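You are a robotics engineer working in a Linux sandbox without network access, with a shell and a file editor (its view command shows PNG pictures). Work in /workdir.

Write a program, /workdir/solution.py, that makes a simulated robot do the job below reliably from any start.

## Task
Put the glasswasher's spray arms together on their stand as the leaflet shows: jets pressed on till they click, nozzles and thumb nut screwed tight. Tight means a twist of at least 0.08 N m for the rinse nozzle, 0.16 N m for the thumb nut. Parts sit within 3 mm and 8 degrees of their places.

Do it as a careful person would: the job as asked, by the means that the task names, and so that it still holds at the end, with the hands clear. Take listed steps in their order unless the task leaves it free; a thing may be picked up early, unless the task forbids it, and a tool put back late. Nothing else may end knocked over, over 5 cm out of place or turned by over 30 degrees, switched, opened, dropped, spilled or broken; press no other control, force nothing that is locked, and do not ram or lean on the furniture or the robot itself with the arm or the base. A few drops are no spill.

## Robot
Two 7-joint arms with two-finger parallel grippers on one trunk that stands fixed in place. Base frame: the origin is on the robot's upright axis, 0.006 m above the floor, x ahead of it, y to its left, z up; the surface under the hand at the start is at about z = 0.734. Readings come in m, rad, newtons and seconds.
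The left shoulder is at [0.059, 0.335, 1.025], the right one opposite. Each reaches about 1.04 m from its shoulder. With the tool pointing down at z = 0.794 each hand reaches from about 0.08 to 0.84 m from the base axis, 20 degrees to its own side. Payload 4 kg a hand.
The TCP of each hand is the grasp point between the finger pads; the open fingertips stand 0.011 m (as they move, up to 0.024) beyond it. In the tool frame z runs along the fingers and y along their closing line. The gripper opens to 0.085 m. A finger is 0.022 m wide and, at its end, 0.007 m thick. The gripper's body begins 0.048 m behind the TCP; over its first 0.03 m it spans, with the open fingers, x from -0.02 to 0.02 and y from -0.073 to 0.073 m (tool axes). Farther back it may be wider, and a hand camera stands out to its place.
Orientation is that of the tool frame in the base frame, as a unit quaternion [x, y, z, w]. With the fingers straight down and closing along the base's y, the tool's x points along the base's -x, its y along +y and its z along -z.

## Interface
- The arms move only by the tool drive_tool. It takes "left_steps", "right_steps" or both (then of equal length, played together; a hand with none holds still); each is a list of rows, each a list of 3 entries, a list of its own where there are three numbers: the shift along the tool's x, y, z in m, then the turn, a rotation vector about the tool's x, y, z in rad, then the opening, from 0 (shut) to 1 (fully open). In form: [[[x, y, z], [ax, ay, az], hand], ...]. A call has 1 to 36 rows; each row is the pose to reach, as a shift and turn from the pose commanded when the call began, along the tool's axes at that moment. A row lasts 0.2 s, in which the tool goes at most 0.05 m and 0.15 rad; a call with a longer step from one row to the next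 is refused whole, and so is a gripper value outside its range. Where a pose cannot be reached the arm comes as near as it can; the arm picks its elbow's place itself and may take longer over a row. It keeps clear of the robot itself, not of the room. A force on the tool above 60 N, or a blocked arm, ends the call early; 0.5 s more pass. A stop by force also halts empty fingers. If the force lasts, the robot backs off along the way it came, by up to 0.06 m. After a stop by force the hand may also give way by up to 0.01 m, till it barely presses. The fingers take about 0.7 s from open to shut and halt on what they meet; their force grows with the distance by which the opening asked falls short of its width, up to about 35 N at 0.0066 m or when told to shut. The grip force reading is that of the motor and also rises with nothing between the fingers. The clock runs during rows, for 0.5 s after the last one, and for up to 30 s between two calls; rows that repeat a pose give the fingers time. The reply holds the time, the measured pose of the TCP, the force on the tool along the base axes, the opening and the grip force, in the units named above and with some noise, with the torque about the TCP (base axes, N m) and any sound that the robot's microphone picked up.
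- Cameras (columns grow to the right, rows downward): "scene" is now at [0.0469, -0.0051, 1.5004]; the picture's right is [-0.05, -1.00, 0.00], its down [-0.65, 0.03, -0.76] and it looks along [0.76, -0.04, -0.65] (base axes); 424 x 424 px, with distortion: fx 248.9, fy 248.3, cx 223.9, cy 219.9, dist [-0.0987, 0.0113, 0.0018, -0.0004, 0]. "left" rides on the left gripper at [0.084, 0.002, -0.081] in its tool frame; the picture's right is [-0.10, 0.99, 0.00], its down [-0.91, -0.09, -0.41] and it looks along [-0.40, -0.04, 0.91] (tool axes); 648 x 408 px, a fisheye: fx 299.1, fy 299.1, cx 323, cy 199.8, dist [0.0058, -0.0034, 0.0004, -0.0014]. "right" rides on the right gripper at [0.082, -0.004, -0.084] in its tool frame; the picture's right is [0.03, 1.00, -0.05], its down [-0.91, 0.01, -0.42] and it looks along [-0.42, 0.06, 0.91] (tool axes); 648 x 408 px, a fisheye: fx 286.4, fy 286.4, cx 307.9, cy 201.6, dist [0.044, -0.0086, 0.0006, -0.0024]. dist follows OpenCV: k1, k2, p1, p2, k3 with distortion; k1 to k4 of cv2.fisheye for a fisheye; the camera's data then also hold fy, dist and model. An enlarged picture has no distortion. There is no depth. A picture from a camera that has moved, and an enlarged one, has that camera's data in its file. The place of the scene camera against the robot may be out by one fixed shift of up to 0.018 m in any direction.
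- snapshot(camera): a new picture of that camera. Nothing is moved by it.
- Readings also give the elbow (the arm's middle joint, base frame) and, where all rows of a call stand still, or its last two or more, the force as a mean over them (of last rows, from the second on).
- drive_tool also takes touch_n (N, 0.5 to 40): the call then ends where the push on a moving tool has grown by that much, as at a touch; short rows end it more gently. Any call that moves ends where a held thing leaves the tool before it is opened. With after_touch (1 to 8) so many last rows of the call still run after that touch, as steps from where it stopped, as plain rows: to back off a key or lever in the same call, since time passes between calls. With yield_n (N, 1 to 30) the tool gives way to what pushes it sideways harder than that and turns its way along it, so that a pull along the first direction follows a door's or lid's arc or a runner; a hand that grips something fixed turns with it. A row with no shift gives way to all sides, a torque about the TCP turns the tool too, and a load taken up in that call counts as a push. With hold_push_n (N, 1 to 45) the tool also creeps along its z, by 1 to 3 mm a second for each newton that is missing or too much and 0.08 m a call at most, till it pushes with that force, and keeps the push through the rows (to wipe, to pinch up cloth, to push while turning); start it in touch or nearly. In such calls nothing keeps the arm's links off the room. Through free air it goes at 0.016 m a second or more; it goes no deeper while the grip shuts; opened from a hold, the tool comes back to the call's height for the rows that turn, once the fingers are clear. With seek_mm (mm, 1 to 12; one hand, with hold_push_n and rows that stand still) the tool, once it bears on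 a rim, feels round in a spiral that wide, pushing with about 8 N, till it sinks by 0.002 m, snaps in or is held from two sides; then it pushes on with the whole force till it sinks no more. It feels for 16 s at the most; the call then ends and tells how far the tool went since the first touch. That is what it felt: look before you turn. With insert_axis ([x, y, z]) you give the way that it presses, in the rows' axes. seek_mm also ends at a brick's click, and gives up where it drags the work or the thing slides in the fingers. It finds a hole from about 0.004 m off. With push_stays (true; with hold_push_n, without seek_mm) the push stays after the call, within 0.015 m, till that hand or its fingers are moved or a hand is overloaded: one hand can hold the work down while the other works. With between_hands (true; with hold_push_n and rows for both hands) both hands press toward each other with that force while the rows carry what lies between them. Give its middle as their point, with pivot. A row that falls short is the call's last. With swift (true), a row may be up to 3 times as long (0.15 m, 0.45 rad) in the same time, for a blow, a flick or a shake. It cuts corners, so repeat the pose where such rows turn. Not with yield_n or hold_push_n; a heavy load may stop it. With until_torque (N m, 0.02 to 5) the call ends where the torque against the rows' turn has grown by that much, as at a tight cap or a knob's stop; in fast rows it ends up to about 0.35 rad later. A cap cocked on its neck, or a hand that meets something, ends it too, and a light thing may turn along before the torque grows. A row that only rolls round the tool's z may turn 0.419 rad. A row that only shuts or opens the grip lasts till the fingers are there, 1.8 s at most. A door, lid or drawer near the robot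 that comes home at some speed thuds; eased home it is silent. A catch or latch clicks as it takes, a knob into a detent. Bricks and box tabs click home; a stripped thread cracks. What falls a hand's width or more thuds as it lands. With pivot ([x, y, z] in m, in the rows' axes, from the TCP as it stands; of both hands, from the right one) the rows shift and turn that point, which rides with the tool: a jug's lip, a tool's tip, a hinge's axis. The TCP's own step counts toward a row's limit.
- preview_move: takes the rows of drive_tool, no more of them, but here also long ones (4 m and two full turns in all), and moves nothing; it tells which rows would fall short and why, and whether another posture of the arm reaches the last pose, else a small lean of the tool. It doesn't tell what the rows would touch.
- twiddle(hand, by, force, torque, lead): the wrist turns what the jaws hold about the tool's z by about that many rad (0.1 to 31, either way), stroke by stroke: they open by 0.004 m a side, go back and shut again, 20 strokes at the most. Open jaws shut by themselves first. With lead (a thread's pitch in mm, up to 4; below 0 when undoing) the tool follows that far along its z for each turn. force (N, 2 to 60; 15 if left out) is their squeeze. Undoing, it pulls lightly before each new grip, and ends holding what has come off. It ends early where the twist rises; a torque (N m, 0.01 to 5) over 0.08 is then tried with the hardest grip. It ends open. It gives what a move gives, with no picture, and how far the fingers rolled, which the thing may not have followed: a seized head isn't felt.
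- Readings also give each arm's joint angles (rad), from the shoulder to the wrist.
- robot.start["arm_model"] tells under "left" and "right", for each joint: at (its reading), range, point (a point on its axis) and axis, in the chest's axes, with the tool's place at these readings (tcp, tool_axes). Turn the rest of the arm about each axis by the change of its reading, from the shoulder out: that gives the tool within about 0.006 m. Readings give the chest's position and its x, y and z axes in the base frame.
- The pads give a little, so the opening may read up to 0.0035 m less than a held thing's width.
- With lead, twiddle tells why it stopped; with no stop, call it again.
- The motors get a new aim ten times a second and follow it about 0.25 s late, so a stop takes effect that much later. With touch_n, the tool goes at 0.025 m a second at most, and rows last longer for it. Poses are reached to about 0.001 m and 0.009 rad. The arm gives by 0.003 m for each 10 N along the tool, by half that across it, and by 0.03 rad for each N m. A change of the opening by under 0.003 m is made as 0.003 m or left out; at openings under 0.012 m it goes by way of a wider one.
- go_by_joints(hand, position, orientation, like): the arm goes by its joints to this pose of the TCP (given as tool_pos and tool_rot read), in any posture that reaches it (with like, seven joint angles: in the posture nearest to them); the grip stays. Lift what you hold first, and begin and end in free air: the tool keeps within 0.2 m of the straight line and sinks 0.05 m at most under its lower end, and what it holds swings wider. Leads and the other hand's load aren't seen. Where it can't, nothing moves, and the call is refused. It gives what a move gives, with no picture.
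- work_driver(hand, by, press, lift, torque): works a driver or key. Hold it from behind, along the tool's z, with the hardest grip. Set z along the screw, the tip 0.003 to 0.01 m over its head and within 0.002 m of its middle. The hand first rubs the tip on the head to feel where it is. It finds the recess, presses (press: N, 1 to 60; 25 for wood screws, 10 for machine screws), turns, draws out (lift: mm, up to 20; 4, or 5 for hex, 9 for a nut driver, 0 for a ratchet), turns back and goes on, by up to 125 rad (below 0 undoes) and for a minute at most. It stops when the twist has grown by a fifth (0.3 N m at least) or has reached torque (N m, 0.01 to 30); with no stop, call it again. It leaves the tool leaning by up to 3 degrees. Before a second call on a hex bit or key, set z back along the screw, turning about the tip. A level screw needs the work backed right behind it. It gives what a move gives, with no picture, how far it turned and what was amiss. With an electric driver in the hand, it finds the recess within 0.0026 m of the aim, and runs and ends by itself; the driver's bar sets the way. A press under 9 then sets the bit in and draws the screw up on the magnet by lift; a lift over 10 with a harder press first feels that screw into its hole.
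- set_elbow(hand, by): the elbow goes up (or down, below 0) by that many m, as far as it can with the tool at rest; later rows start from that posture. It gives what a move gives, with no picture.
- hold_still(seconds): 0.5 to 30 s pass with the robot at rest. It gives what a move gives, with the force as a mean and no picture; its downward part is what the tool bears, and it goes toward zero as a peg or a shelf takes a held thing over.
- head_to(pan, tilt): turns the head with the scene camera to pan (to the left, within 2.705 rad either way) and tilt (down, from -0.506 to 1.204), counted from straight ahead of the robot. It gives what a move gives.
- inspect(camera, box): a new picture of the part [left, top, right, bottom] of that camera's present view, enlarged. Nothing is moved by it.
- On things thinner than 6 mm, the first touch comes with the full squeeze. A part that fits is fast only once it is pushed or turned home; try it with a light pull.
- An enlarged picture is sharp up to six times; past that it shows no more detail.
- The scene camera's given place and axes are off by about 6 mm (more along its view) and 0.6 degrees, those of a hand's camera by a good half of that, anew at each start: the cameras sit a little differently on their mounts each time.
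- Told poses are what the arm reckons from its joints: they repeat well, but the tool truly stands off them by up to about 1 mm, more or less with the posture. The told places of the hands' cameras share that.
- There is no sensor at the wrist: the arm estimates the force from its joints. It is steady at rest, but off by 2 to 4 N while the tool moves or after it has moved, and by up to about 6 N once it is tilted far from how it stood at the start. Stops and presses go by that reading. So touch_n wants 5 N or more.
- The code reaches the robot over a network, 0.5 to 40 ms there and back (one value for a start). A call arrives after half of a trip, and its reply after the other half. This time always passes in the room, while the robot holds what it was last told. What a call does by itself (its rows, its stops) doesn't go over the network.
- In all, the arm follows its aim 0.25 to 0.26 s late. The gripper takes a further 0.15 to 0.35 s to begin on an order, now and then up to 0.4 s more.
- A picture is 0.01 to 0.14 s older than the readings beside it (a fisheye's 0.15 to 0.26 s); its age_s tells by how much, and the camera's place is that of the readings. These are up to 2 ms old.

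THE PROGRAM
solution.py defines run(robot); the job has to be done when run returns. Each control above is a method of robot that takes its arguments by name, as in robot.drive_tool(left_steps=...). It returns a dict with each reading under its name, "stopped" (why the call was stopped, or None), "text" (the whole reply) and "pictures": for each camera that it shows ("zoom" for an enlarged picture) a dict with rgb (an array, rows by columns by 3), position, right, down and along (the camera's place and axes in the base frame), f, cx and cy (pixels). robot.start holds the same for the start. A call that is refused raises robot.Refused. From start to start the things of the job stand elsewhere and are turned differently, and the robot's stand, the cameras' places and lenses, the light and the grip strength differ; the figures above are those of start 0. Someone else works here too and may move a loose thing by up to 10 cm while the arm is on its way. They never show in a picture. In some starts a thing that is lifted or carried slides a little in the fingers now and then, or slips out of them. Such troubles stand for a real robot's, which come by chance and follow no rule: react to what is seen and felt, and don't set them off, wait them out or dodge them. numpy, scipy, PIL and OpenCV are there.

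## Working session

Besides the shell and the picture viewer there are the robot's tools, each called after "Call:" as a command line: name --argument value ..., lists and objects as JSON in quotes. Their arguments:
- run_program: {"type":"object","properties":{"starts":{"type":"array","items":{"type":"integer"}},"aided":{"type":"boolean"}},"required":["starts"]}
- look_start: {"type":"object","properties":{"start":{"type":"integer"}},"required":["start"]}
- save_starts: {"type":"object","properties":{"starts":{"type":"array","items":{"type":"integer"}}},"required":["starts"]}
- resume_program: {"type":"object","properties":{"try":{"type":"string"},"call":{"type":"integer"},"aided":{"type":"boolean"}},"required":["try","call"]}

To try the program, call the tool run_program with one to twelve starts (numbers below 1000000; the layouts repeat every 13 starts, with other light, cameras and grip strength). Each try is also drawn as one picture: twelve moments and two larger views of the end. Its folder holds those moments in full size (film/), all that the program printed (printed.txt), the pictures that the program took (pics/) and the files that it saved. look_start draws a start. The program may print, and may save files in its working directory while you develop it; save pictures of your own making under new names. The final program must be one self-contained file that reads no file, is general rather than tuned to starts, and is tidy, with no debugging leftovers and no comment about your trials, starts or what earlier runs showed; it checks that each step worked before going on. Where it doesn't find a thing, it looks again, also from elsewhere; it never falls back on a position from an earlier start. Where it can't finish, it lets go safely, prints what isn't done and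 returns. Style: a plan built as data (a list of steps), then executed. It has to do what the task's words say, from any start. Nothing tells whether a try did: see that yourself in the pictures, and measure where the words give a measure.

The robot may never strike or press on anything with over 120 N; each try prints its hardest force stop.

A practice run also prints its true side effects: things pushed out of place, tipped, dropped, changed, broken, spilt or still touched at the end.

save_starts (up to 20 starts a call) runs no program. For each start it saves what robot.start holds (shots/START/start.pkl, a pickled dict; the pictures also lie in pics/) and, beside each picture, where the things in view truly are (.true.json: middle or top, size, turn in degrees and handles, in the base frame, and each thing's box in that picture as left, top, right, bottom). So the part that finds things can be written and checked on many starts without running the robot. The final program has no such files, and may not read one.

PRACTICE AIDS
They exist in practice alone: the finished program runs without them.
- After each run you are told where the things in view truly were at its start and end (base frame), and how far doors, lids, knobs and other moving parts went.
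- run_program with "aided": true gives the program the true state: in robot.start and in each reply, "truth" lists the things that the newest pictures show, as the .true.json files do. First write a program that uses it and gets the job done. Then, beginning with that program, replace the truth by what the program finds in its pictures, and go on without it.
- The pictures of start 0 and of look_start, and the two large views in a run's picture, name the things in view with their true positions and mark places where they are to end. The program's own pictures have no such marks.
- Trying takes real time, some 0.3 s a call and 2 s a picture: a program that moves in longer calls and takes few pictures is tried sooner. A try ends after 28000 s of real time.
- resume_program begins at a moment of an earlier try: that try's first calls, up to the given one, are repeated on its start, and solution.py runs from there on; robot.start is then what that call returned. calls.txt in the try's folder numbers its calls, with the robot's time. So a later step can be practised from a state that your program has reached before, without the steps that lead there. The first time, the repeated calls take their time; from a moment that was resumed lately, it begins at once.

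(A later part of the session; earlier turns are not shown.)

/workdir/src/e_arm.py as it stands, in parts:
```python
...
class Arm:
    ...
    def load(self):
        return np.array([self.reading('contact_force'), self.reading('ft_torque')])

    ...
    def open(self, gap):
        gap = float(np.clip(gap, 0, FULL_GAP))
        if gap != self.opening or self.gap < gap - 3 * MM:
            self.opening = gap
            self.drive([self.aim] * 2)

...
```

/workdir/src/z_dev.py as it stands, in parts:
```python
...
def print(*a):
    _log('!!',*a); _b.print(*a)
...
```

```bash
cd /workdir && cat src/d_vision.py; cat tmp/v.py; cat tmp/lg.sh; cat tmp/i1.py; cat tmp/replay.py
```

```text
# ---------------------------------------------------------------- seeing

class Lens:
    """Maps points in a camera's axes (right, down, along) to pixels."""

    def __init__(self, picture):
        self.model, self.dist = picture.get('model'), picture.get('dist')
        self.focus = np.array([picture['f'], picture.get('fy', picture['f'])])
        self.centre = np.array([picture['cx'], picture['cy']])
        self.size = np.array(picture['rgb'].shape[1::-1])

    def pixels(self, points):
        flat = points[..., :2] / np.maximum(points[..., 2:], 0.25 * norm(points[..., :2])[..., None] + 1e-9)
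        k, r = self.dist, norm(flat)[..., None] + 1e-12
        if self.model == 'fisheye':
            t = np.arctan(r)
            flat = flat / r * t * (1 + t ** 2 * (k[0] + t ** 2 * (k[1] + t ** 2 * (k[2] + t ** 2 * k[3]))))
        elif k is not None:
            skew = np.array([k[3], k[2]])
            r2 = np.minimum(r, 1.6) ** 2
            flat = flat * (1 + r2 * (k[0] + r2 * (k[1] + r2 * k[4])) + 2 * (flat @ skew)[..., None]) + r2 * skew
        return flat * self.focus + self.centre


def camera_pose(picture):
    axes = np.column_stack([picture['right'], picture['down'], picture['along']])
    return Pose(picture['position'], Rotation.from_matrix(axes).as_matrix())


def sample(image, pixels):
    """Values of an image at an array (rows, columns, 2) of pixel places."""
    return cv2.remap(image, pixels.astype(np.float32), None, cv2.INTER_LINEAR, borderMode=cv2.BORDER_CONSTANT)


def ramp(value, low, high):
    return np.clip((value - low) / (high - low), 0, 1)


class View:
    """A picture with the pose it was taken from; the blind is what hides things in it."""

    def __init__(self, picture, pose, blind=None):
        self.lens, self.pose, self.blind = Lens(picture), pose, blind or Shape()
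        self.rgb = cv2.GaussianBlur(np.asarray(picture['rgb'], np.float32), (0, 0), 0.8)
        tone = 16 * np.sqrt(self.rgb + 8)
        self.dx = cv2.Sobel(tone, cv2.CV_32F, 1, 0, scale=0.125)
        self.dy = cv2.Sobel(tone, cv2.CV_32F, 0, 1, scale=0.125)
        self.grain = max(0.5, float(np.median(np.sqrt((self.dx ** 2 + self.dy ** 2).sum(axis=2)))))
        self.maps = {}

    def behind(self, shape):
        """The same picture with one more shape known to be in the way."""
        view = copy.copy(self)
        view.blind = self.blind + Shape(hulls=shape.hulls)
        return view

    def pixels(self, points):
        return self.lens.pixels((points - self.pose.p) @ self.pose.R)

    def pixels_per_metre(self, point):
        across = unit(np.cross(point - self.pose.p, self.pose.R[:, 1]))
        return float(norm(self.pixels(point + MM * across) - self.pixels(point))) / MM

    def shows(self, points):
        local = (points - self.pose.p) @ self.pose.R
        pixels = self.lens.pixels(local)
        framed = ((pixels > 3) & (pixels < self.lens.size - 4)).all(axis=1) & (local[:, 2] > 0.53 * norm(local))
        return framed & ~self.blind.hides(points, self.pose.p)

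    def trace(self, shape, pose):
        """The shape's edges in the picture: points, pixels, pixel normals, pixel motion per metre."""
        points, tangents = shape.outline(pose.inverse @ self.pose.p)
        points, tangents = pose @ points, tangents @ pose.R.T
        shown = self.shows(points)
        points, tangents = points[shown], tangents[shown]
        pixels, motion = self.motion(points)
        along = unit(np.einsum('nij,nj->ni', motion, tangents) + 1e-9)
        return points, pixels, along[:, ::-1] * [1, -1], motion

    def share_shown(self, shape, pose):
        return self.shows(pose @ shape.outline(pose.inverse @ self.pose.p)[0]).mean()

    def face(self, shape, pose):
        points = pose @ shape.face(pose.inverse @ self.pose.p)
        return points[self.shows(points)]

    def motion(self, points):
        pixels = self.pixels(points)
        return pixels, np.stack([self.pixels(points + 1e-5 * axis) - pixels for axis in (X, Y, Z)], axis=2) / 1e-5

    def edge_field(self, blur):
        """Edge direction as a doubled-angle vector, of length one where the edge is clear."""
        blur = max(1, round(blur))
        if blur not in self.maps:
            xx, yy, xy = ((a * b).sum(axis=2) for a, b in ((self.dx, self.dx), (self.dy, self.dy), (self.dx, self.dy)))
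            field = np.dstack([xx - yy, 2 * xy]) / (xx + yy + (3 * self.grain) ** 2)[..., None]
            self.maps[blur] = cv2.GaussianBlur(field, (0, 0), blur) * math.hypot(1, blur / 2)
        return self.maps[blur]

    def nearest_edges(self, pixels, normals, spread):
        """For each pixel, the offset along its normal of the likeliest edge, and how likely it is."""
        reach = int(2.5 * spread) + 4
        steps = np.arange(-reach, reach + 1.0)
        tangents = normals[:, ::-1] * [1, -1]
        line = pixels[:, None] + steps[:, None] * normals[:, None]
        dx, dy = (sum(sample(d, line + t * tangents[:, None]) for t in (-1.5, 0, 1.5)) / 3 for d in (self.dx, self.dy))
        across = norm(dx * normals[:, None, :1] + dy * normals[:, None, 1:])
        aligned = across ** 2 / ((dx ** 2 + dy ** 2).sum(axis=2) + 1e-9)
        before, here, after = across[:, 2:-4], across[:, 3:-3], across[:, 4:-2]
        peak = (here >= before) & (here > after)
        offset = steps[3:-3] + peak * (before - after) / np.minimum(2 * (before - 2 * here + after), -1e-6)
        sharp = (here - np.minimum(across[:, :-6], across[:, 6:])).clip(min=0) ** 2
        clear = peak * sharp / (sharp + (2 * self.grain) ** 2) * aligned[:, 3:-3] ** 6
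        likely = clear * np.exp(-0.5 * (offset / spread) ** 2)
        best = (np.arange(len(pixels)), (likely * here ** 0.15).argmax(axis=1))
        return offset[best], likely[best]

    def colour(self, name):
        """How well each pixel goes with a colour, from 0 to 1."""
        if name not in self.maps:
            r, g, b = np.moveaxis(np.log(self.rgb + 6), 2, 0)
            grey = ramp(np.maximum(abs(r - g), abs(g - b)), 0.45, 0.28)
            light = g - np.median(g)
            self.maps[name] = {
                'green': lambda: ramp(g - r, 0.14, 0.26) * ramp(g - b, -0.24, -0.12),
                'blue': lambda: ramp(b - r, 0.1, 0.25) * ramp(b - g, 0.02, 0.14),
                'yellow': lambda: ramp(r - b, 0.2, 0.42) * ramp(r - g, 0.45, 0.3) * ramp(r - g, -0.3, -0.15),
                'brass': lambda: ramp(r - b, 0.1, 0.38) * ramp(r - g, -0.15, 0.0),
                'white': lambda: grey * ramp(light, -0.6, -0.2),
                'steel': lambda: grey * ramp(light, -1.2, -0.7),
                'black': lambda: grey * ramp(g, math.log(145), math.log(95)),
            }[name]().astype(np.float32)
        return self.maps[name]


def match(views, shape, pose, colour=None):
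    """The share of the shape's edges that the pictures bear out, less if its face has not the colour."""
    edges, paint = [], []
    for view in views:
        points, pixels, normals, _ = view.trace(shape, pose)
        if len(points):
            spread = max(0.9, 0.35 * MM * view.pixels_per_metre(points.mean(axis=0)))
            edges.extend(view.nearest_edges(pixels, normals, spread)[1])
        points = view.face(shape, pose) if colour else []
        if len(points):
            paint.extend(sample(view.colour(colour), view.pixels(points)[None])[0])
    return float(sum(edges) / max(len(edges), 24) * (0.3 + 0.7 * np.mean(paint) if paint else 1))


def fit(views, shape, pose, slack, spreads=(1.2, 0.6, 0.3)):
    """Pulls a pose on to the pictures' edges.

    slack: how far it is expected to be out along and about its own axes.
    spreads: how far off, in mm, edges are looked for in each round.
    """
    slack = np.maximum(np.asarray(slack, float), 1e-7)
    start, change = pose, np.zeros(6)
    for spread in np.repeat(spreads, 3):
        weight, pull = np.diag(slack ** -2), -change / slack ** 2
        for view in views:
            points, pixels, normals, motion = view.trace(shape, pose)
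            if len(points) < 8:
                continue
            density = view.pixels_per_metre(points.mean(axis=0))
            offset, likely = view.nearest_edges(pixels, normals, max(0.9, spread * MM * density))
            rate = np.einsum('ni,nij->nj', normals, motion)
            rate = np.c_[rate @ start.R, np.cross(points - pose.p, rate) @ start.R]
            trust = likely * min(1, 60 / len(points)) / max(0.5, 0.6 * spread * MM * density) ** 2
            weight += rate.T @ (rate * trust[:, None])
            pull += rate.T @ (offset * trust)
        change += np.linalg.solve(weight, pull)
        pose = start @ Pose(change[:3], turn(change[3:]))
    return pose


def sweep(view, shape, pose, shifts, step, colour=None):
    """Rough scores of a shape at many shifts of one pose."""
    points, pixels, normals, motion = view.trace(shape, pose)
    if len(points) < 8:
        return np.zeros(len(shifts))
    some = np.unique(np.linspace(0, len(points) - 1, 90).astype(int))
    pixels, normals, motion = pixels[some], normals[some], motion[some]
    field = view.edge_field(0.5 * step * view.pixels_per_metre(points.mean(axis=0)))
    found = sample(field, pixels + (motion @ shifts.T).transpose(2, 0, 1))
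    wanted = np.c_[normals[:, 0] ** 2 - normals[:, 1] ** 2, 2 * normals[:, 0] * normals[:, 1]]
    scores = found.reshape(len(shifts), -1) @ wanted.ravel() / max(len(some), 30)
    if colour:
        pixels, motion = view.motion(view.face(shape, pose))
        if len(pixels):
            scores *= 0.2 + 0.8 * sample(view.colour(colour), pixels + (motion @ shifts.T).transpose(2, 0, 1)).mean(axis=1)
    return scores


def search(views, shape, poses, shifts, step, slack, colour=None, keep=4, apart=0.0):
    """The best fits among all shifts of the poses, begun that far apart, as (score, pose), best first."""
    rough = []
    for pose in poses:
        scores = sum(sweep(view, shape, pose, shifts, step, colour) for view in views)
        for _ in range(3 if len(poses) > keep else keep):
            best = scores.argmax()
            rough.append((scores[best], pose + shifts[best]))
            scores[norm(shifts - shifts[best]) < max(apart, 2.5 * step)] = -1
    probe = shape.edges[::max(1, len(shape.edges) // 7), 0]
    starts = []
    for _, pose in ranked(rough, best_first=True):
        if all(norm(pose @ probe - other @ probe).max() > max(apart, 2.4 * step) for other in starts):
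            starts.append(pose)
        if len(starts) == keep:
            break
    found = []
    for pose in starts:
        pose = fit(views, shape, pose, slack, (0.8 * step / MM, 0.6, 0.3))
        found.append((match(views, shape, pose, colour), pose))
    return ranked(found, best_first=True)


"""v.py run:call,call ... -> tmp/a.png"""
exec(open('/workdir/tmp/replay.py').read())
ims=[]
for a in sys.argv[3:]:
    run,cs=a.split(':'); f=Fake(run)
    for c in cs.split(','):
        im=list(f.get(int(c))['pictures'].values())[0]['rgb'].copy(); cv2.putText(im,run[9:]+'#'+c,(5,40),0,1.3,(255,0,0),3); ims.append(im)
mont(ims,int(sys.argv[1]),int(sys.argv[2]),'/workdir/tmp/a.png')
#!/bin/bash
# lg.sh [run prefix] from-step to-step [all]
d=/workdir/runs/$1; [ -d $d ] || d=$(ls -d /workdir/runs/$1* | tail -1)
awk -v a=$2 -v b=${3:-99} '/^== /{s=($2=="end")?s:$2} s>=a&&s<=b' $d/log.txt | if [ -z "$4" ]; then grep -v "^ #[0-9]* \(drive\|go_by\|inspect\|snapshot\)[^{]*$"; else cat; fi | sed 's/stopped in row/stop/; s/(\(left\|right\) hand)//; s/the force on the tool changed by as much as was asked.*/touch/; s/  */ /g' | cut -c1-200
import sys,re,collections,glob
T=collections.defaultdict(list);F=collections.defaultdict(list)
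for f in sorted(glob.glob(f'runs/{sys.argv[1]}*/log.txt')):
  for l in open(f):
    if l.startswith(' #'): n=l.split()[0]
    m=re.match(r'\s+identify ([\d.]+) (\w+) (?:err\[(.*?)\].*?tilt ([\d.]+)/(\d+))?',l)
    if not m: continue
    ok=m[3] and max(abs(float(x)) for x in m[3].split())<6; tag=f[14:-8]+n; s=float(m[1])
    if ok and abs(float(m[4])-float(m[5]))>15 and not(m[2] in('bush','sleeve') and abs(180-float(m[4])-float(m[5]))<15): print('TILT',tag,l.strip()[9:130])
    elif not ok and s>.42: print('FALSE',tag,m[1],m[2],m[4],end='; ')
    (T if ok else F)[m[2],float(m[4] or 0)>10].append(s)
print()
for k in sorted({*T,*F}): print(k,len(T[k]),sorted(T[k])[:8],'false',len(F[k]),sorted(F[k])[-4:])
"""exec after setting RUN; gives replay(hooks) which reruns the current src on recorded replies"""
exec(open('/workdir/tmp/dev.py').read())
exec(compile(open('/workdir/src/z_dev.py').read(),'z_dev','exec'))
import builtins,io,os
print=builtins.print
from PIL import Image
class Done(BaseException): pass
class Fake:
    class Refused(Exception): pass
    def __init__(s,run,skip=0):
        s.d=f'/workdir/runs/{run}' if os.path.isdir(f'/workdir/runs/{run}') else sorted(glob.glob(f'/workdir/runs/{run}*'))[-1]; s.data=pickle.load(open(s.d+'/rec.pkl','rb')); s.rec=s.data['rec']
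        files=sorted(glob.glob(s.d+'/pics/*.png'),key=lambda f:int(os.path.basename(f).split('_')[0])); s.files={}
        n0=len(s.rec[0][2]['pictures']); 
        for f in files[:n0]: s.files[0,f.split('_')[-1][:-4]]=f
        it=iter(files[n0:])
        for i,(n,kw,e) in enumerate(s.rec):
            if i and not isinstance(e,str):
                for c in e['pictures']: s.files[i,c]=next(it,None)
        s.start=s.get(0); s.i=0
    def get(s,i):
        e=dict(s.rec[i][2]); e['pictures']={c:dict(p,rgb=np.array(Image.open(s.files[i,c]).convert('RGB'))) for c,p in e['pictures'].items()}; return e
    def __getattr__(s,name):
        def f(**kw):
            s.i+=1
            if s.i>=len(s.rec) or s.rec[s.i][0]!=name: print('replay diverges at',s.i,name,s.i<len(s.rec) and s.rec[s.i][0]); raise Done
            if isinstance(s.rec[s.i][2],str): raise s.Refused(s.rec[s.i][2])
            return s.get(s.i)
        return f
def job_at(run,step):
    f=Fake(run); r=_Rec(f); job=Job(r); n,st=f.data['states'][step]; _restore(job,st); f.i=_D['n']=n
    job.link.readings=[e for _,_,e in f.rec[:n+1] if not isinstance(e,str) and 't' in e][-1]; job.fake=f
    return job
CALLS=[]
_s2=search
def search(views,shape,*a,**k):
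    r=_s2(views,shape,*a,**k); CALLS.append(dict(n=_D['n'],who=sys._getframe(1).f_code.co_name,views=views,shape=shape,a=a,k=k,r=r)); return r
def replay(run,step,last=None,log=False):
    job=job_at(run,step); _D['log']=sys.stdout if log else None
    try:
        for i in range(step,(last or step)+1): _carry(job,PLAN[i])
    except (Done,RuntimeError): pass
    return job
def show(calls,cols=3,size=500,k=1,up=2):
    mont([draw(v,[(c['shape'],p) for _,p in c['r'][:k]],up=up) for c in calls for v in c['views']],cols,size,'/workdir/tmp/a.png')
```

```bash
cd /workdir && python3 tmp/v.py 3 420 033_start25:77,252,82,248,270 && grep -n "identify\|!!\|candidates" runs/033_start25/log.txt | cut -c1-200 | sed -n 1,70p
```

```text
14:    candidates white r=15 0.13 0.09
15:    candidates blue r=23 0.76 0.15
16:    candidates black r=12 0.19 0.17
17:    candidates yellow r=8 0.67 0.67
18:    candidates white r=16 0.10 0.09
19:    candidates blue r=25 0.76 0.12
20:    candidates black r=13 0.20 0.18
21:    candidates yellow r=9 0.68 0.67
22:    candidates white r=17 0.18 0.13
23:    candidates blue r=27 0.26 0.11
24:    candidates black r=14 0.24 0.16
25:    candidates yellow r=10 0.63 0.55
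66:    candidates white r=16 0.76 0.72
67:    candidates blue r=25 0.43 0.33
68:    candidates black r=12 0.78 0.11
69:    candidates yellow r=9 0.64 0.61
110:    candidates blue r=25 0.19 0.16 0.05 0.04
111:    candidates steel r=18 0.58 0.15 0.15 0.14
112:    candidates white r=16 0.76 0.73 0.28 0.27 0.25
113:    candidates black r=12 0.79 0.32 0.22 0.10
114:    candidates black r=17 0.60 0.27 0.26 0.26
115:    candidates yellow r=9 0.66 0.64 0.18 0.15 0.11 0.05 0.02
116:    candidates brass r=10 0.34 0.31 0.22 0.16 0.05
118:    identify 0.90 sleeve err[-0.6 2.4 0.2] tilt 0.0/0 [756 -323 755] | sle.0:.90 nut.0:.19 nut3.1:.19
120:    identify 0.70 bush err[0.3 1.6 1.0] tilt 0.0/0 [713 -407 748] | bus.0:.70
122:    identify 0.82 bush err[0.6 0.7 1.0] tilt 0.0/0 [559 -361 748] | bus.0:.82
124:    identify 0.97 jet err[0.7 1.7 0.6] tilt 0.0/0 [628 -379 750] | jet.0:.97 jet3.1:.54 noz.0:.29 noz3.1:.28
126:    identify 0.97 jet err[-0.5 0.9 0.5] tilt 0.0/0 [645 -325 749] | jet.0:.97 jet3.1:.56 noz.0:.35 noz3.1:.34
128:    identify 0.73 nut err[-0.5 0.7 0.4] tilt 0.0/0 [545 -302 750] | nut.0:.73 nut3.1:.39
132:    identify 0.00 nozzle err[171.7 -619.4 -4.2] tilt 0.0/0 [865 -551 747] | noz.0:.00 noz3.1:.00 noz.5:.00 noz1.6:.00 noz2.5:.00
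136:    identify 0.46 jet err[-191.9 18.3 -3.4] tilt 90.0/0 [435 -363 746] | jet.0:.16 jet3.1:.16 jet.5:.20 jet1.6:.46
143:    candidates blue r=25 0.60 0.16 0.06 0.05
144:    candidates yellow r=9 0.65 0.64 0.42 0.33 0.26 0.21 0.13
145:    candidates brass r=10 0.78 0.73 0.34 0.32 0.27
147:    identify 0.77 nozzle err[1.5 0.1 0.5] tilt 0.0/0 [694 68 751] | jet.0:.19 jet3.1:.22 noz.0:.77 noz3.1:.47
149:    identify 0.78 nozzle err[0.9 -0.1 0.3] tilt 0.0/0 [785 143 751] | jet.0:.21 jet3.1:.24 noz.0:.78 noz3.1:.40
151:    identify 0.92 jet err[1.0 0.3 0.4] tilt 0.0/0 [785 41 749] | jet.0:.92 jet3.1:.57
159:    candidates None r=21 0.70 0.18 0.12 0.10 0.07
426:!! click on jet 4: the jet is not where it was seen
438:    candidates yellow r=9 0.28 0.26 0.25 0.24 0.00 0.00 0.00
440:    identify 0.22 jet err[-160.7 -78.1 -3.7] tilt 90.0/0 [502 33 745] | jet.0:.12 jet3.1:.09 jet.5:.16 jet1.6:.22
444:    candidates yellow r=9 0.19 0.18 0.07 0.03 0.01 0.00 0.00
446:    identify 0.44 jet err[-256.4 -166.3 -53.5] tilt 90.0/0 [437 -361 746] | jet.0:.15 jet3.1:.17 jet.5:.20 jet1.6:.44
453:!! click on jet 4: the jet is not where it was seen
465:    candidates black r=17 0.65 0.43 0.18 0.01
466:    candidates yellow r=9 0.25 0.25 0.19 0.18 0.00 0.00 0.00
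468:    identify 0.68 nut err[0.4 0.4 0.0] tilt 0.0/0 [545 -303 750] | nut.0:.68 nut3.1:.42
470:    identify 0.22 jet err[-160.9 -77.6 -3.7] tilt 90.0/0 [502 33 745] | jet.0:.12 jet3.1:.09 jet.5:.16 jet1.6:.22
474:    candidates yellow r=9 0.20 0.09 0.05 0.00 0.00 0.00 0.00
476:    identify 0.47 jet err[-256.7 -166.6 -53.5] tilt 90.0/0 [436 -362 745] | jet.0:.16 jet3.1:.16 jet.5:.21 jet1.6:.47
483:!! click on jet 4: the jet is not where it was seen
495:    candidates black r=17 0.65 0.39 0.16 0.01
496:    candidates yellow r=9 0.27 0.27 0.23 0.23 0.00 0.00 0.00
498:    identify 0.67 nut err[0.4 0.5 -0.0] tilt 0.0/0 [545 -303 750] | nut.0:.67 nut3.1:.42
500:    identify 0.21 jet err[-160.0 -75.7 -3.7] tilt 90.0/0 [503 35 745] | jet.0:.13 jet3.1:.09 jet.5:.15 jet1.6:.21
504:    candidates yellow r=9 0.19 0.17 0.08 0.03 0.00 0.00 0.00
506:    identify 0.45 jet err[-256.6 -166.5 -53.4] tilt 90.0/0 [436 -361 746] | jet.0:.14 jet3.1:.16 jet.5:.21 jet1.6:.45
513:!! click on jet 4: the jet is not where it was seen
525:    candidates black r=17 0.63 0.43 0.15 0.02
526:    candidates yellow r=9 0.26 0.24 0.22 0.22 0.00 0.00 0.00
528:    identify 0.68 nut err[0.4 0.5 -0.0] tilt 0.0/0 [545 -303 750] | nut.0:.68 nut3.1:.42
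530:    identify 0.22 jet err[-160.2 -76.0 -3.7] tilt 90.0/0 [503 35 745] | jet.0:.12 jet3.1:.09 jet.5:.16 jet1.6:.22
534:    candidates yellow r=9 0.19 0.10 0.08 0.05 0.00 0.00 0.00
536:    identify 0.46 jet err[-255.9 -166.4 -53.4] tilt 90.0/0 [437 -361 746] | jet.0:.17 jet3.1:.16 jet.5:.22 jet1.6:.46
543:!! click on jet 4: the jet is not where it was seen
555:    candidates black r=17 0.40 0.24 0.13 0.01
556:    candidates yellow r=9 0.27 0.25 0.23 0.14 0.00 0.00 0.00
558:    identify 0.02 nut err[220.7 265.5 -3.7] tilt 0.0/0 [766 -37 746] | nut.0:.02 nut3.1:.00 nut.5:.00 nut1.6:.00
560:    identify 0.22 jet err[-161.3 -77.5 -3.7] tilt 90.0/0 [502 33 745] | jet.0:.13 jet3.1:.09 jet.5:.16 jet1.6:.22
564:    candidates black r=17 0.59 0.27 0.26 0.25
```

View /workdir/tmp/a.png

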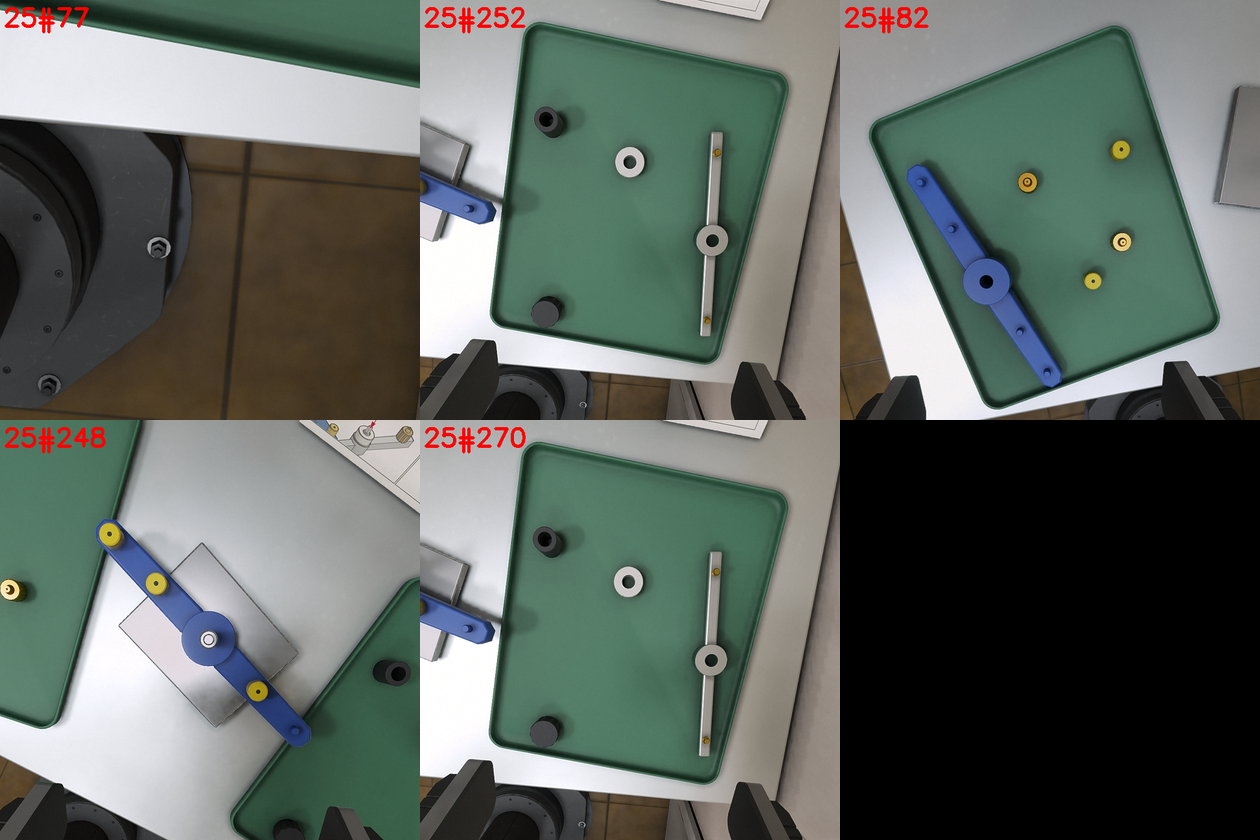

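```bash
cd /workdir
python3 tmp/i1.py 03; grep -h "make_out_arm" runs/033*/log.txt runs/030*/log.txt | awk '{print $2,$3,$5,$6,$7}' | sort -n | head -30; cat src/a_base.py | sed -n 1,124p | grep -n "def \|class "
```

```text
FALSE 1#130 0.49 jet 90.0; FALSE 11#74 0.56 nozzle 146.1; FALSE 11#75 0.51 jet 90.0; FALSE 11#134 0.48 bush 90.0; FALSE 13#72 0.46 sleeve 28.6; FALSE 13#73 0.48 nut 90.0; FALSE 2#659 0.87 nozzle 180.0; FALSE 3#117 0.46 bush 90.0; FALSE 4#74 0.48 jet 90.0; FALSE 5#86 0.62 sleeve 90.0; FALSE 5#412 0.45 nut 28.6; FALSE 5#495 0.67 sleeve 90.0; FALSE 5#524 0.46 sleeve 90.0; FALSE 6#72 0.66 nut 90.0; FALSE 6#490 0.82 nozzle 0.0; FALSE 6#560 0.51 nozzle 146.1; FALSE 7#75 0.51 jet 90.0; FALSE 25#77 0.46 jet 90.0; FALSE 25#253 0.44 jet 90.0; FALSE 25#271 0.47 jet 90.0; FALSE 25#289 0.45 jet 90.0; FALSE 25#307 0.46 jet 90.0; FALSE 25#326 0.44 jet 90.0; FALSE 25#346 0.44 jet 90.0; 
('bush', False) 55 [0.63, 0.64, 0.66, 0.7, 0.7, 0.7, 0.7, 0.71] false 1 [0.2]
('bush', True) 1 [0.74] false 10 [0.38, 0.41, 0.46, 0.48]
('jet', False) 79 [0.28, 0.28, 0.78, 0.78, 0.79, 0.8, 0.81, 0.84] false 5 [0.04, 0.16, 0.19, 0.28]
('jet', True) 0 [] false 32 [0.48, 0.49, 0.51, 0.51]
('nozzle', False) 44 [0.69, 0.69, 0.7, 0.72, 0.72, 0.73, 0.73, 0.73] false 4 [0.0, 0.0, 0.0, 0.82]
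('nozzle', True) 0 [] false 8 [0.38, 0.51, 0.56, 0.87]
('nut', False) 26 [0.22, 0.24, 0.52, 0.63, 0.64, 0.67, 0.67, 0.67] false 1 [0.02]
('nut', True) 0 [] false 4 [0.36, 0.45, 0.48, 0.66]
('sleeve', False) 19 [0.72, 0.76, 0.79, 0.79, 0.8, 0.82, 0.82, 0.82] false 2 [0.0, 0.22]
('sleeve', True) 0 [] false 8 [0.46, 0.46, 0.62, 0.67]
make_out_arm [0.18 0.16 0.15 0.14]
make_out_arm [0.19 0.18 0.17 0.17]
make_out_arm [0.22 0.19 0.19 0.19]
make_out_arm [0.25 0.25 0.24 0.22]
make_out_arm [0.26 0.21 0.21 0.21]
make_out_arm [0.33 0.28 0.28 0.09]
make_out_arm [0.46 0.46 0.45 0.45]
make_out_arm [0.49 0.49 0.47 0.47]
make_out_arm [0.50 0.49 0.49 0.47]
make_out_arm [0.50 0.50 0.50 0.49]
make_out_arm [0.52 0.51 0.50 0.48]
make_out_arm [0.52 0.51 0.51 0.40]
make_out_arm [0.52 0.52 0.52 0.52]
make_out_arm [0.53 0.48 0.48 0.48]
make_out_arm [0.53 0.51 0.50 0.48]
make_out_arm [0.53 0.53 0.49 0.48]
make_out_arm [0.53 0.53 0.53 0.53]
make_out_arm [0.53 0.53 0.53 0.53]
make_out_arm [0.54 0.53 0.53 0.50]
make_out_arm [0.54 0.54 0.54 0.51]
make_out_arm [0.54 0.54 0.54 0.51]
make_out_arm [0.55 0.53 0.50 0.41]
make_out_arm [0.55 0.53 0.53 0.53]
make_out_arm [0.55 0.54 0.49 0.46]
make_out_arm [0.55 0.55 0.55 0.54]
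make_out_arm [0.56 0.53 0.53 0.47]
make_out_arm [0.56 0.56 0.56 0.54]
make_out_arm [0.56 0.56 0.56 0.55]
make_out_arm [0.57 0.56 0.56 0.53]
make_out_arm [0.57 0.56 0.56 0.54]
17:class Trouble(Exception):
23:def unit(v):
27:def norm(v):
31:def turn(vector):
35:def turn_vector(R):
39:def heading(angle):
43:def bearing(v):
47:def wrap(angle, period=2 * math.pi):
51:class Pose:
54:    def __init__(self, p=(0, 0, 0), R=None):
58:    def __matmul__(self, other):
63:    def __add__(self, shift):
67:    def inverse(self):
71:    def yaw(self):
74:    def toward(self, other, share):
77:    def turned(self, vector, about=None):
84:def upright(p, yaw=0.0):
88:def tool_axes(yaw, lean=0.0):
94:def inside(outline, points):
101:def convex(points):
105:def cheapest(options):
110:def best_of(fits):
115:def ranked(options, best_first=False):
119:def grid(half, step):
```

```bash
cd /workdir && for s in 14 16 18 23 26; do echo S$s; grep -h "try_twist\|choose_stance" runs/033_start$s/log.txt | sed 's/\[[^]]*\]//g; s/  */ /g' | cut -c1-120; done
```

```text
S14
 choose_stance right lean 0.66 swing 1.7
 try_twist 0.04 dT 0.00 dF 0.07 grip 35.4 yaw 18.0 tilt 0 | yaw -174.0 tilt 0
 try_twist 0.04 dT -0.03 dF 0.10 grip 36.1 yaw 18.0 tilt 0 | yaw -174.0 tilt 0
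 try_twist 0.08 dT 0.06 dF 0.11 grip 36.3 yaw 18.0 tilt 0 | yaw -174.0 tilt 0
 try_twist 0.11 dT 0.12 dF 0.11 grip 35.5 yaw 18.0 tilt 0 | yaw -174.0 tilt 0
 try_twist 0.10 dT 0.13 dF 0.07 grip 35.4 yaw 17.0 tilt 0 | yaw -174.0 tilt 0
 try_twist 0.06 dT 0.05 dF 0.07 grip 35.7 yaw 18.0 tilt 0 | yaw -174.0 tilt 0
 try_twist 0.12 dT 0.10 dF 0.14 grip 36.0 yaw 18.0 tilt 0 | yaw -174.0 tilt 0
 try_twist 0.09 dT 0.09 dF 0.08 grip 35.9 yaw 18.0 tilt 0 | yaw -174.0 tilt 0
 try_twist 0.00 dT -0.06 dF 0.07 grip 36.2 yaw 18.0 tilt 0 | yaw -174.0 tilt 0
 try_twist 0.18 dT 0.20 dF 0.17 grip 35.7 yaw 19.0 tilt 0 | yaw -173.0 tilt 0
 choose_stance right lean 0.00 swing 1.8
 try_twist -0.03 dT -0.04 dF -0.02 grip 36.1 yaw 10.0 tilt 0 | yaw -173.0 tilt 0
 try_twist 0.11 dT 0.02 dF 0.20 grip 36.0 yaw 10.0 tilt 0 | yaw -173.0 tilt 0
 try_twist 0.08 dT 0.16 dF 0.00 grip 35.8 yaw 10.0 tilt 0 | yaw -173.0 tilt 0
 try_twist 0.13 dT 0.09 dF 0.18 grip 35.9 yaw 10.0 tilt 0 | yaw -174.0 tilt 0
 try_twist 0.17 dT 0.17 dF 0.17 grip 35.4 yaw 10.0 tilt 0 | yaw -173.0 tilt 0
 choose_stance right lean 0.30 swing 2.4
 try_twist 0.27 dT 0.27 dF 0.00 grip 35.5 yaw -156.0 tilt 0 | yaw -85.0 tilt 0
 try_twist 0.31 dT 0.31 dF 0.00 grip 36.0 yaw -156.0 tilt 0 | yaw -85.0 tilt 0
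S16
 choose_stance right lean 0.54 swing 1.4
 try_twist -0.02 dT -0.01 dF -0.02 grip 31.1 yaw -20.0 tilt 0 | yaw 166.0 tilt 0
 try_twist 0.23 dT 0.17 dF 0.28 grip 31.0 yaw -106.0 tilt 0 | yaw 164.0 tilt 0
 choose_stance right lean 0.00 swing 1.8
 try_twist 0.01 dT 0.00 dF 0.02 grip 31.3 yaw 58.0 tilt 0 | yaw 164.0 tilt 0
 try_twist 0.23 dT 0.10 dF 0.35 grip 30.8 yaw 17.0 tilt 0 | yaw 163.0 tilt 0
 choose_stance right lean 0.15 swing 2.4
 try_twist 0.60 dT 0.60 dF -0.00 grip 30.2 yaw -47.0 tilt 0 | yaw -104.0 tilt 0
S18
 choose_stance left lean 0.30 swing 0.1
 choose_stance left lean 0.80 swing 1.8
 try_twist 0.05 dT 0.06 dF 0.04 grip 35.7 yaw -4.0 tilt 0 | yaw 155.0 tilt 0
 try_twist 0.32 dT 0.25 dF 0.40 grip 35.9 yaw -4.0 tilt 0 | yaw 155.0 tilt 0
 choose_stance left lean 0.00 swing 1.8
 try_twist 0.24 dT 0.16 dF 0.32 grip 36.4 yaw -31.0 tilt 0 | yaw 153.0 tilt 0
 choose_stance left lean 0.42 swing 2.4
 try_twist 0.41 dT 0.41 dF 0.00 grip 35.8 yaw 10.0 tilt 0 | yaw -116.0 tilt 0
S23
 choose_stance right lean 0.15 swing 1.8
 try_twist 0.14 dT 0.13 dF 0.15 grip 34.0 yaw -134.0 tilt 0 | yaw 177.0 tilt 0
 choose_stance right lean 0.00 swing 1.8
 try_twist 0.16 dT 0.15 dF 0.17 grip 33.7 yaw 54.0 tilt 0 | yaw 176.0 tilt 0
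 choose_stance right lean 0.00 swing 2.4
 try_twist 0.53 dT 0.53 dF 0.00 grip 33.7 yaw 16.0 tilt 0 | yaw -96.0 tilt 0
S26
 choose_stance right lean 0.80 swing 1.8
 try_twist 0.28 dT 0.25 dF 0.31 grip 36.8 yaw 12.0 tilt 0 | yaw 21.0 tilt 0
 choose_stance right lean 0.00 swing 1.8
 try_twist 0.24 dT 0.26 dF 0.23 grip 37.0 yaw 146.0 tilt 0 | yaw 20.0 tilt 0
 choose_stance right lean 0.30 swing 2.4
 try_twist 0.63 dT 0.63 dF 0.00 grip 36.6 yaw 169.0 tilt 0 | yaw -69.0 tilt 0
```

```bash
cd /workdir && cat > tmp/t1.py <<'E'
import pickle,sys,glob,numpy as np
from scipy.spatial.transform import Rotation as R
np.set_printoptions(precision=2,suppress=True,linewidth=200)
for d in sorted(glob.glob(f'runs/{sys.argv[1]}*')):
    rec=pickle.load(open(d+'/rec.pkl','rb'))['rec']; print(d)
    L=open(d+'/log.txt').read().split('\n')
    for j,l in enumerate(L):
        if 'try_twist' in l:
            n=int(L[j-1].split()[0][1:]); h='left' if 'left_steps' in rec[n][1] else 'right'
            E=[rec[i][2] for i in (n-4,n-3,n-2,n-1)]  # open, shut, wound, opened
            g=lambda e,k:np.array(e[h+'_'+k])
            rot=lambda a,b:(R.from_quat(g(b,'tool_rot'))*R.from_quat(g(a,'tool_rot')).inv()).as_rotvec()
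            print(n,l.split()[1],'Tz',np.array([g(e,'ft_torque')[2] for e in E]),'dF shut',(g(E[1],'contact_force')-g(E[0],'contact_force')).round(1),'wound-open',(g(E[2],'contact_force')-g(E[3],'contact_force')).round(1),'turn %.3f'%rot(E[1],E[2])[2],'spring',(rot(E[2],E[3])*1000).round(0)[2],((g(E[3],'tool_pos')-g(E[2],'tool_pos'))*1000).round(1),'gap %.1f %.1f'%(g(E[1],'finger_gap')*1000,g(E[2],'finger_gap')*1000))
E
python3 tmp/t1.py 033 | cut -c1-190; tmp/lg.sh 033_start14 14 14 all | sed -n 8,50p | cut -c1-150
```

```text
runs/033_start14
432 0.04 Tz [-0.03 -0.05  0.07  0.07] dF shut [-0.1 -0.5  0. ] wound-open [-0.6 -0.9  0.3] turn -0.240 spring 0.0 [ 0.   0.9 -0.2] gap 19.2 19.2
439 0.04 Tz [-0.11 -0.13  0.09  0.12] dF shut [ 0.9 -0.5 -0.4] wound-open [ 1.2 -1.   0.4] turn -0.241 spring -8.0 [ 0.   0.5 -0.5] gap 19.2 19.2
446 0.08 Tz [0.07 0.22 0.15 0.09] dF shut [ 0.2 -0.4 -0.7] wound-open [ 0.  -1.2  0.4] turn -0.239 spring 0.0 [0. 0. 0.] gap 19.2 19.2
453 0.11 Tz [0.07 0.16 0.15 0.03] dF shut [-0.9 -0.5 -0.1] wound-open [ 1.  -1.1 -1. ] turn -0.244 spring 2.0 [-0.5  1.2 -0.5] gap 19.2 19.2
460 0.10 Tz [0.05 0.02 0.19 0.06] dF shut [0.4 0.3 0.9] wound-open [-0.6 -0.9  0.6] turn -0.237 spring -8.0 [-0.1  0.1 -0.2] gap 19.2 19.2
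467 0.06 Tz [-0.02 -0.06  0.2   0.15] dF shut [0.5 0.5 1. ] wound-open [ 0.4 -0.7  0.4] turn -0.239 spring -3.0 [-0.1  0.2 -0.1] gap 19.2 19.2
474 0.12 Tz [-0.07 -0.08  0.14  0.04] dF shut [-0.4  0.3  0.1] wound-open [ 1.5 -1.4  0.8] turn -0.236 spring -9.0 [-0.1  0.3 -0.3] gap 19.2 19.2
481 0.09 Tz [0.05 0.07 0.22 0.13] dF shut [ 0.4  0.2 -0.1] wound-open [ 1.9 -0.7  0.2] turn -0.234 spring 0.0 [-0.8  1.3  0. ] gap 19.2 19.2
488 0.00 Tz [-0.08 -0.04  0.02  0.08] dF shut [ 0.5  0.1 -0.5] wound-open [ 0.3 -0.7  0.2] turn -0.235 spring 1.0 [-0.8  0.8 -1. ] gap 19.2 19.2
495 0.18 Tz [-0.09 -0.09  0.14 -0.06] dF shut [ 0.2 -0.1 -0.1] wound-open [ 2.3 -1.6  2.5] turn -0.236 spring 0.0 [ 0.1 -1.   0.5] gap 19.2 19.2
537 -0.03 Tz [-0.1  -0.11 -0.03  0.01] dF shut [-0.2  0.   0.2] wound-open [-1.  -0.3  0.3] turn -0.228 spring -10.0 [ 0.2 -0.4 -0.8] gap 19.2 19.2
544 0.11 Tz [-0.06 -0.09  0.03  0.01] dF shut [-0.4  0.2 -0.9] wound-open [-2.9  1.9  1.2] turn -0.234 spring 0.0 [ 0.1 -0.7 -0.8] gap 19.2 19.2
551 0.08 Tz [-0.08 -0.06  0.12 -0.04] dF shut [-0.2  0.1  0.1] wound-open [-2.8 -0.3  1.9] turn -0.238 spring 0.0 [ 0.8 -1.5 -0.3] gap 19.2 18.8
558 0.13 Tz [-0.01 -0.01  0.16  0.07] dF shut [0.1 0.  0. ] wound-open [-0.2  2.  -0.2] turn -0.242 spring 0.0 [ 0.1 -0.1  0.2] gap 19.2 18.8
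565 0.17 Tz [ 0.1   0.08  0.1  -0.07] dF shut [-0.2  0.  -0.1] wound-open [-1.6  1.7  0.9] turn -0.234 spring -0.0 [ 0.5 -1.1  0.1] gap 19.2 19.2
681 0.27 Tz [-0.1  -0.11  0.31  0.04] dF shut [ 0.9 -0.1  1. ] wound-open [-0.7 -1.5  0.9] turn -0.229 spring -8.0 [ 0.   0.  -0.1] gap 31.2 30.4
688 0.31 Tz [ 0.01 -0.01  0.2  -0.11] dF shut [ 0.3 -0.4 -0.2] wound-open [ 0.6 -0.2  1.4] turn -0.231 spring -8.0 [ 0.  -0.1 -1.2] gap 31.2 30.4
runs/033_start16
438 -0.02 Tz [-0.27 -0.28 -0.06 -0.05] dF shut [0.  0.1 0.2] wound-open [0.2 0.2 0.2] turn -0.238 spring 0.0 [ 0.  -0.2  0. ] gap 21.2 21.2
445 0.23 Tz [-0.04 -0.06  0.15 -0.02] dF shut [-0.5  0.4  0.5] wound-open [-2.3 -2.4  1.2] turn -0.232 spring -12.0 [ 0.4  3.  -0.1] gap 21.2 21.2
491 0.01 Tz [0.04 0.04 0.1  0.1 ] dF shut [-0.5  0.2  0.2] wound-open [ 0.   0.2 -0.1] turn -0.236 spring 0.0 [0. 0. 0.] gap 20.8 20.8
498 0.23 Tz [0.13 0.11 0.22 0.12] dF shut [-0.1  0.3 -0.2] wound-open [-0.5  3.9  0.7] turn -0.234 spring -8.0 [ 0.1 -2.5 -0.1] gap 21.2 21.2
614 0.60 Tz [-0.18 -0.05  0.62  0.02] dF shut [ 0.4 -0.2 -0.1] wound-open [ 4.2 -0.5 -0.5] turn -0.220 spring -20.0 [-0.7  0.3 -0.1] gap 34.4 34.4
runs/033_start18
548 0.05 Tz [-0.43 -0.41 -0.41 -0.47] dF shut [ 0.   0.4 -0.2] wound-open [ 0.  -0.5  1. ] turn -0.239 spring 0.0 [ 1.1  1.1 -0.2] gap 20.5 19.5
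555 0.32 Tz [-0.48 -0.48 -0.38 -0.63] dF shut [0.  0.1 0. ] wound-open [-2.1 -3.8  0.2] turn -0.243 spring 0.0 [1.  1.4 0. ] gap 20.5 19.5
597 0.24 Tz [-0.2  -0.22  0.   -0.16] dF shut [-0.4  0.1  0.5] wound-open [ 3.   2.4 -0.1] turn -0.236 spring -10.0 [-1.  -1.9 -0.1] gap 19.8 20.5
738 0.41 Tz [-0.37 -0.24  0.01 -0.4 ] dF shut [0.  0.6 2.3] wound-open [-0.3 -0.6  3. ] turn -0.225 spring -17.0 [ 0.2  0.3 -1.4] gap 32.6 32.6
runs/033_start23
433 0.14 Tz [0.09 0.12 0.29 0.16] dF shut [ 0.8  0.2 -0.9] wound-open [ 0.8 -1.7 -0.5] turn -0.233 spring -2.0 [-0.9  0.5  0.1] gap 20.4 20.4
477 0.16 Tz [-0.03 -0.03  0.11 -0.04] dF shut [-0.2  0.2  0.2] wound-open [-1.3  1.9 -0.8] turn -0.230 spring -4.0 [ 0.  -0.3  0.2] gap 20.4 20.4
617 0.53 Tz [-0.04 -0.05  0.56  0.03] dF shut [-0.2 -0.1  0. ] wound-open [-0.2 -1.2  0.8] turn -0.228 spring -16.0 [0. 0. 0.] gap 32.9 33.3
runs/033_start25
runs/033_start26
455 0.28 Tz [-0.3  -0.29 -0.06 -0.31] dF shut [0. 0. 0.] wound-open [ 3.1 -2.1  0. ] turn -0.236 spring -3.0 [-1.5  1.1 -0.1] gap 22.3 21.5
500 0.24 Tz [-0.04 -0.05  0.15 -0.11] dF shut [-0.2 -0.1  0.2] wound-open [-1.1  2.  -0.4] turn -0.228 spring -10.0 [ 1.1 -2.3  0.7] gap 22.3 22.0
616 0.63 Tz [-0.07 -0.06  0.52 -0.11] dF shut [-0.8  0.8  0.4] wound-open [-1.   0.1  0.8] turn -0.221 spring -18.0 [ 0.  -0.2 -0.3] gap 36.0 35.7
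 search track [0.59 0.46]
 search track_arm [0.71 0.71 0.71]
 search track_arm [0.70 0.70 0.69]
 track [721.7 -79.5 748.7] 95.6 stand err[-2.3 -0.5 -0.1] yaw 0.6 tilt 0.0/0; rel -1.9 wash arm err[-1.7 0.8 -0.7] yaw -0.3 tilt 0.6/0; rel -89.5 rins
 #390 drive r n=7 t=689 p=[785.8 -117.7 892.0] F=[2 -0 1] gap=42.8 q3=0.02 q4=1.04 q7=1.4 ey=-0.31 
 #391 inspect [248, 121, 386, 259]
 search track_arm [0.71 0.71 0.71]
 search track_arm [0.74 0.52 0.23]
 sight [810.4 -69.4 868.2] moved [0.0 0.0 -0.0]
 #392 drive r n=2 t=691 p=[785.9 -117.6 892.1] F=[1 0 0] gap=32.0 q3=0.03 q4=1.03 q7=1.4 ey=-0.30 
 #393 drive r n=7 t=693 p=[804.8 -77.9 899.9] F=[1 0 1] gap=32.0 q3=0.06 q4=0.89 q7=1.2 ey=-0.28 
 #394 go_by r n=0 t=694 p=[805.2 -78.0 900.2] F=[0 0 -0] gap=32.0 q3=-0.14 q4=0.88 q7=1.2 ey=-0.30 
 #395 go_by r n=0 t=696 p=[805.0 -77.9 899.7] F=[-0 -1 1] gap=32.0 q3=-0.33 q4=0.88 q7=1.1 ey=-0.33 
 #396 drive r n=3 t=697 p=[804.9 -77.5 895.8] F=[1 -0 1] gap=32.0 q3=-0.34 q4=0.89 q7=1.1 ey=-0.33 
 #397 drive r n=6 t=699 p=[805.8 -77.8 878.2] F=[1 0 2] gap=32.0 q3=-0.34 q4=0.90 q7=1.1 ey=-0.33 {'touch_n': 8} 
 #398 drive r n=13 t=702 p=[801.6 -65.6 878.4] F=[-2 -3 -0] gap=19.2 q3=0.89 q4=0.93 q7=-0.7 ey=-0.05 
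 #399 drive r n=13 t=706 p=[805.4 -78.3 878.2] F=[0 -1 1] gap=28.0 q3=-0.34 q4=0.91 q7=1.1 ey=-0.33 
 stroke [811.0 -70.0 857.0] yaw -151.0 tilt 0 | [724.0 -79.0 841.0] yaw -174.0 tilt 0 q3 -0.34
 #400 drive r n=13 t=710 p=[801.4 -66.0 878.0] F=[-0 -3 -0] gap=19.2 q3=0.89 q4=0.93 q7=-0.7 ey=-0.05 
 #401 drive r n=13 t=713 p=[805.2 -78.4 877.7] F=[2 1 1] gap=28.4 q3=-0.34 q4=0.90 q7=1.1 ey=-0.33 
 stroke [811.0 -70.0 857.0] yaw 129.0 tilt 0 | [724.0 -79.0 841.0] yaw -174.0 tilt 0 q3 -0.34
 #402 drive r n=13 t=717 p=[801.4 -65.5 877.9] F=[1 -2 -1] gap=18.8 q3=0.89 q4=0.95 q7=-0.7 ey=-0.05 
 #403 drive r n=13 t=720 p=[805.1 -77.7 877.9] F=[1 0 -0] gap=28.0 q3=-0.34 q4=0.90 q7=1.1 ey=-0.33 
 stroke [811.0 -69.0 856.0] yaw 55.0 tilt 0 | [723.0 -79.0 841.0] yaw -174.0 tilt 0 q3 -0.34
 #404 drive r n=13 t=723 p=[801.6 -65.9 877.6] F=[-0 -3 -1] gap=19.2 q3=0.93 q4=0.94 q7=-0.7 ey=-0.04 
 #405 drive r n=13 t=727 p=[805.0 -78.2 877.2] F=[1 0 1] gap=28.4 q3=-0.33 q4=0.90 q7=1.1 ey=-0.33 
 stroke [811.0 -70.0 856.0] yaw -20.0 tilt 0 | [724.0 -79.0 841.0] yaw -174.0 tilt 0 q3 -0.33
 #406 drive r n=13 t=730 p=[800.8 -65.5 878.1] F=[-2 -4 -0] gap=18.8 q3=0.93 q4=0.93 q7=-0.7 ey=-0.04 
 #407 drive r n=13 t=734 p=[805.4 -78.5 877.4] F=[0 0 0] gap=28.0 q3=-0.30 q4=0.90 q7=1.1 ey=-0.33 
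 stroke [812.0 -70.0 856.0] yaw -97.0 tilt 0 | [724.0 -79.0 841.0] yaw -174.0 tilt 0 q3 -0.30
 #408 drive r n=13 t=738 p=[801.6 -65.5 877.3] F=[-1 -2 -2] gap=19.2 q3=0.92 q4=0.94 q7=-0.7 ey=-0.04 
 #409 drive r n=13 t=741 p=[805.5 -77.8 877.0] F=[1 1 0] gap=28.0 q3=-0.29 q4=0.90 q7=1.1 ey=-0.33 
 stroke [811.0 -69.0 856.0] yaw -177.0 tilt 0 | [724.0 -79.0 841.0] yaw -174.0 tilt 0 q3 -0.29
 #410 drive r n=13 t=744 p=[800.7 -65.7 877.5] F=[0 -2 -1] gap=19.2 q3=0.92 q4=0.95 q7=-0.7 ey=-0.05 
 #411 drive r n=13 t=748 p=[805.1 -78.2 877.0] F=[2 -0 -0] gap=28.4 q3=-0.30 q4=0.91 q7=1.1 ey=-0.33 
 stroke [811.0 -70.0 855.0] yaw 104.0 tilt 0 | [724.0 -79.0 841.0] yaw -174.0 tilt 0 q3 -0.30
 #412 drive r n=13 t=751 p=[801.2 -65.7 876.8] F=[-1 -2 1] gap=18.8 q3=0.94 q4=0.94 q7=-0.7 ey=-0.04 
 #413 drive r n=13 t=754 p=[805.4 -78.7 876.2] F=[2 1 1] gap=28.0 q3=-0.27 q4=0.91 q7=1.1 ey=-0.32 
 stroke [811.0 -70.0 855.0] yaw 24.0 tilt 0 | [724.0 -79.0 841.0] yaw -174.0 tilt 0 q3 -0.27
 #414 drive r n=13 t=758 p=[801.2 -65.6 877.2] F=[0 -3 -1] gap=19.2 q3=0.93 q4=0.94 q7=-0.7 ey=-0.04 
 #415 drive r n=13 t=761 p=[805.4 -78.2 876.2] F=[1 0 1] gap=28.4 q3=-0.28 q4=0.90 q7=1.1 ey=-0.32 
 stroke [811.0 -70.0 855.0] yaw -53.0 tilt 0 | [724.0 -79.0 841.0] yaw -174.0 tilt 0 q3 -0.28
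 #416 drive r n=13 t=764 p=[801.1 -65.5 876.0] F=[-0 -3 -1] gap=19.2 q3=0.95 q4=0.93 q7=-0.7 ey=-0.04 
```

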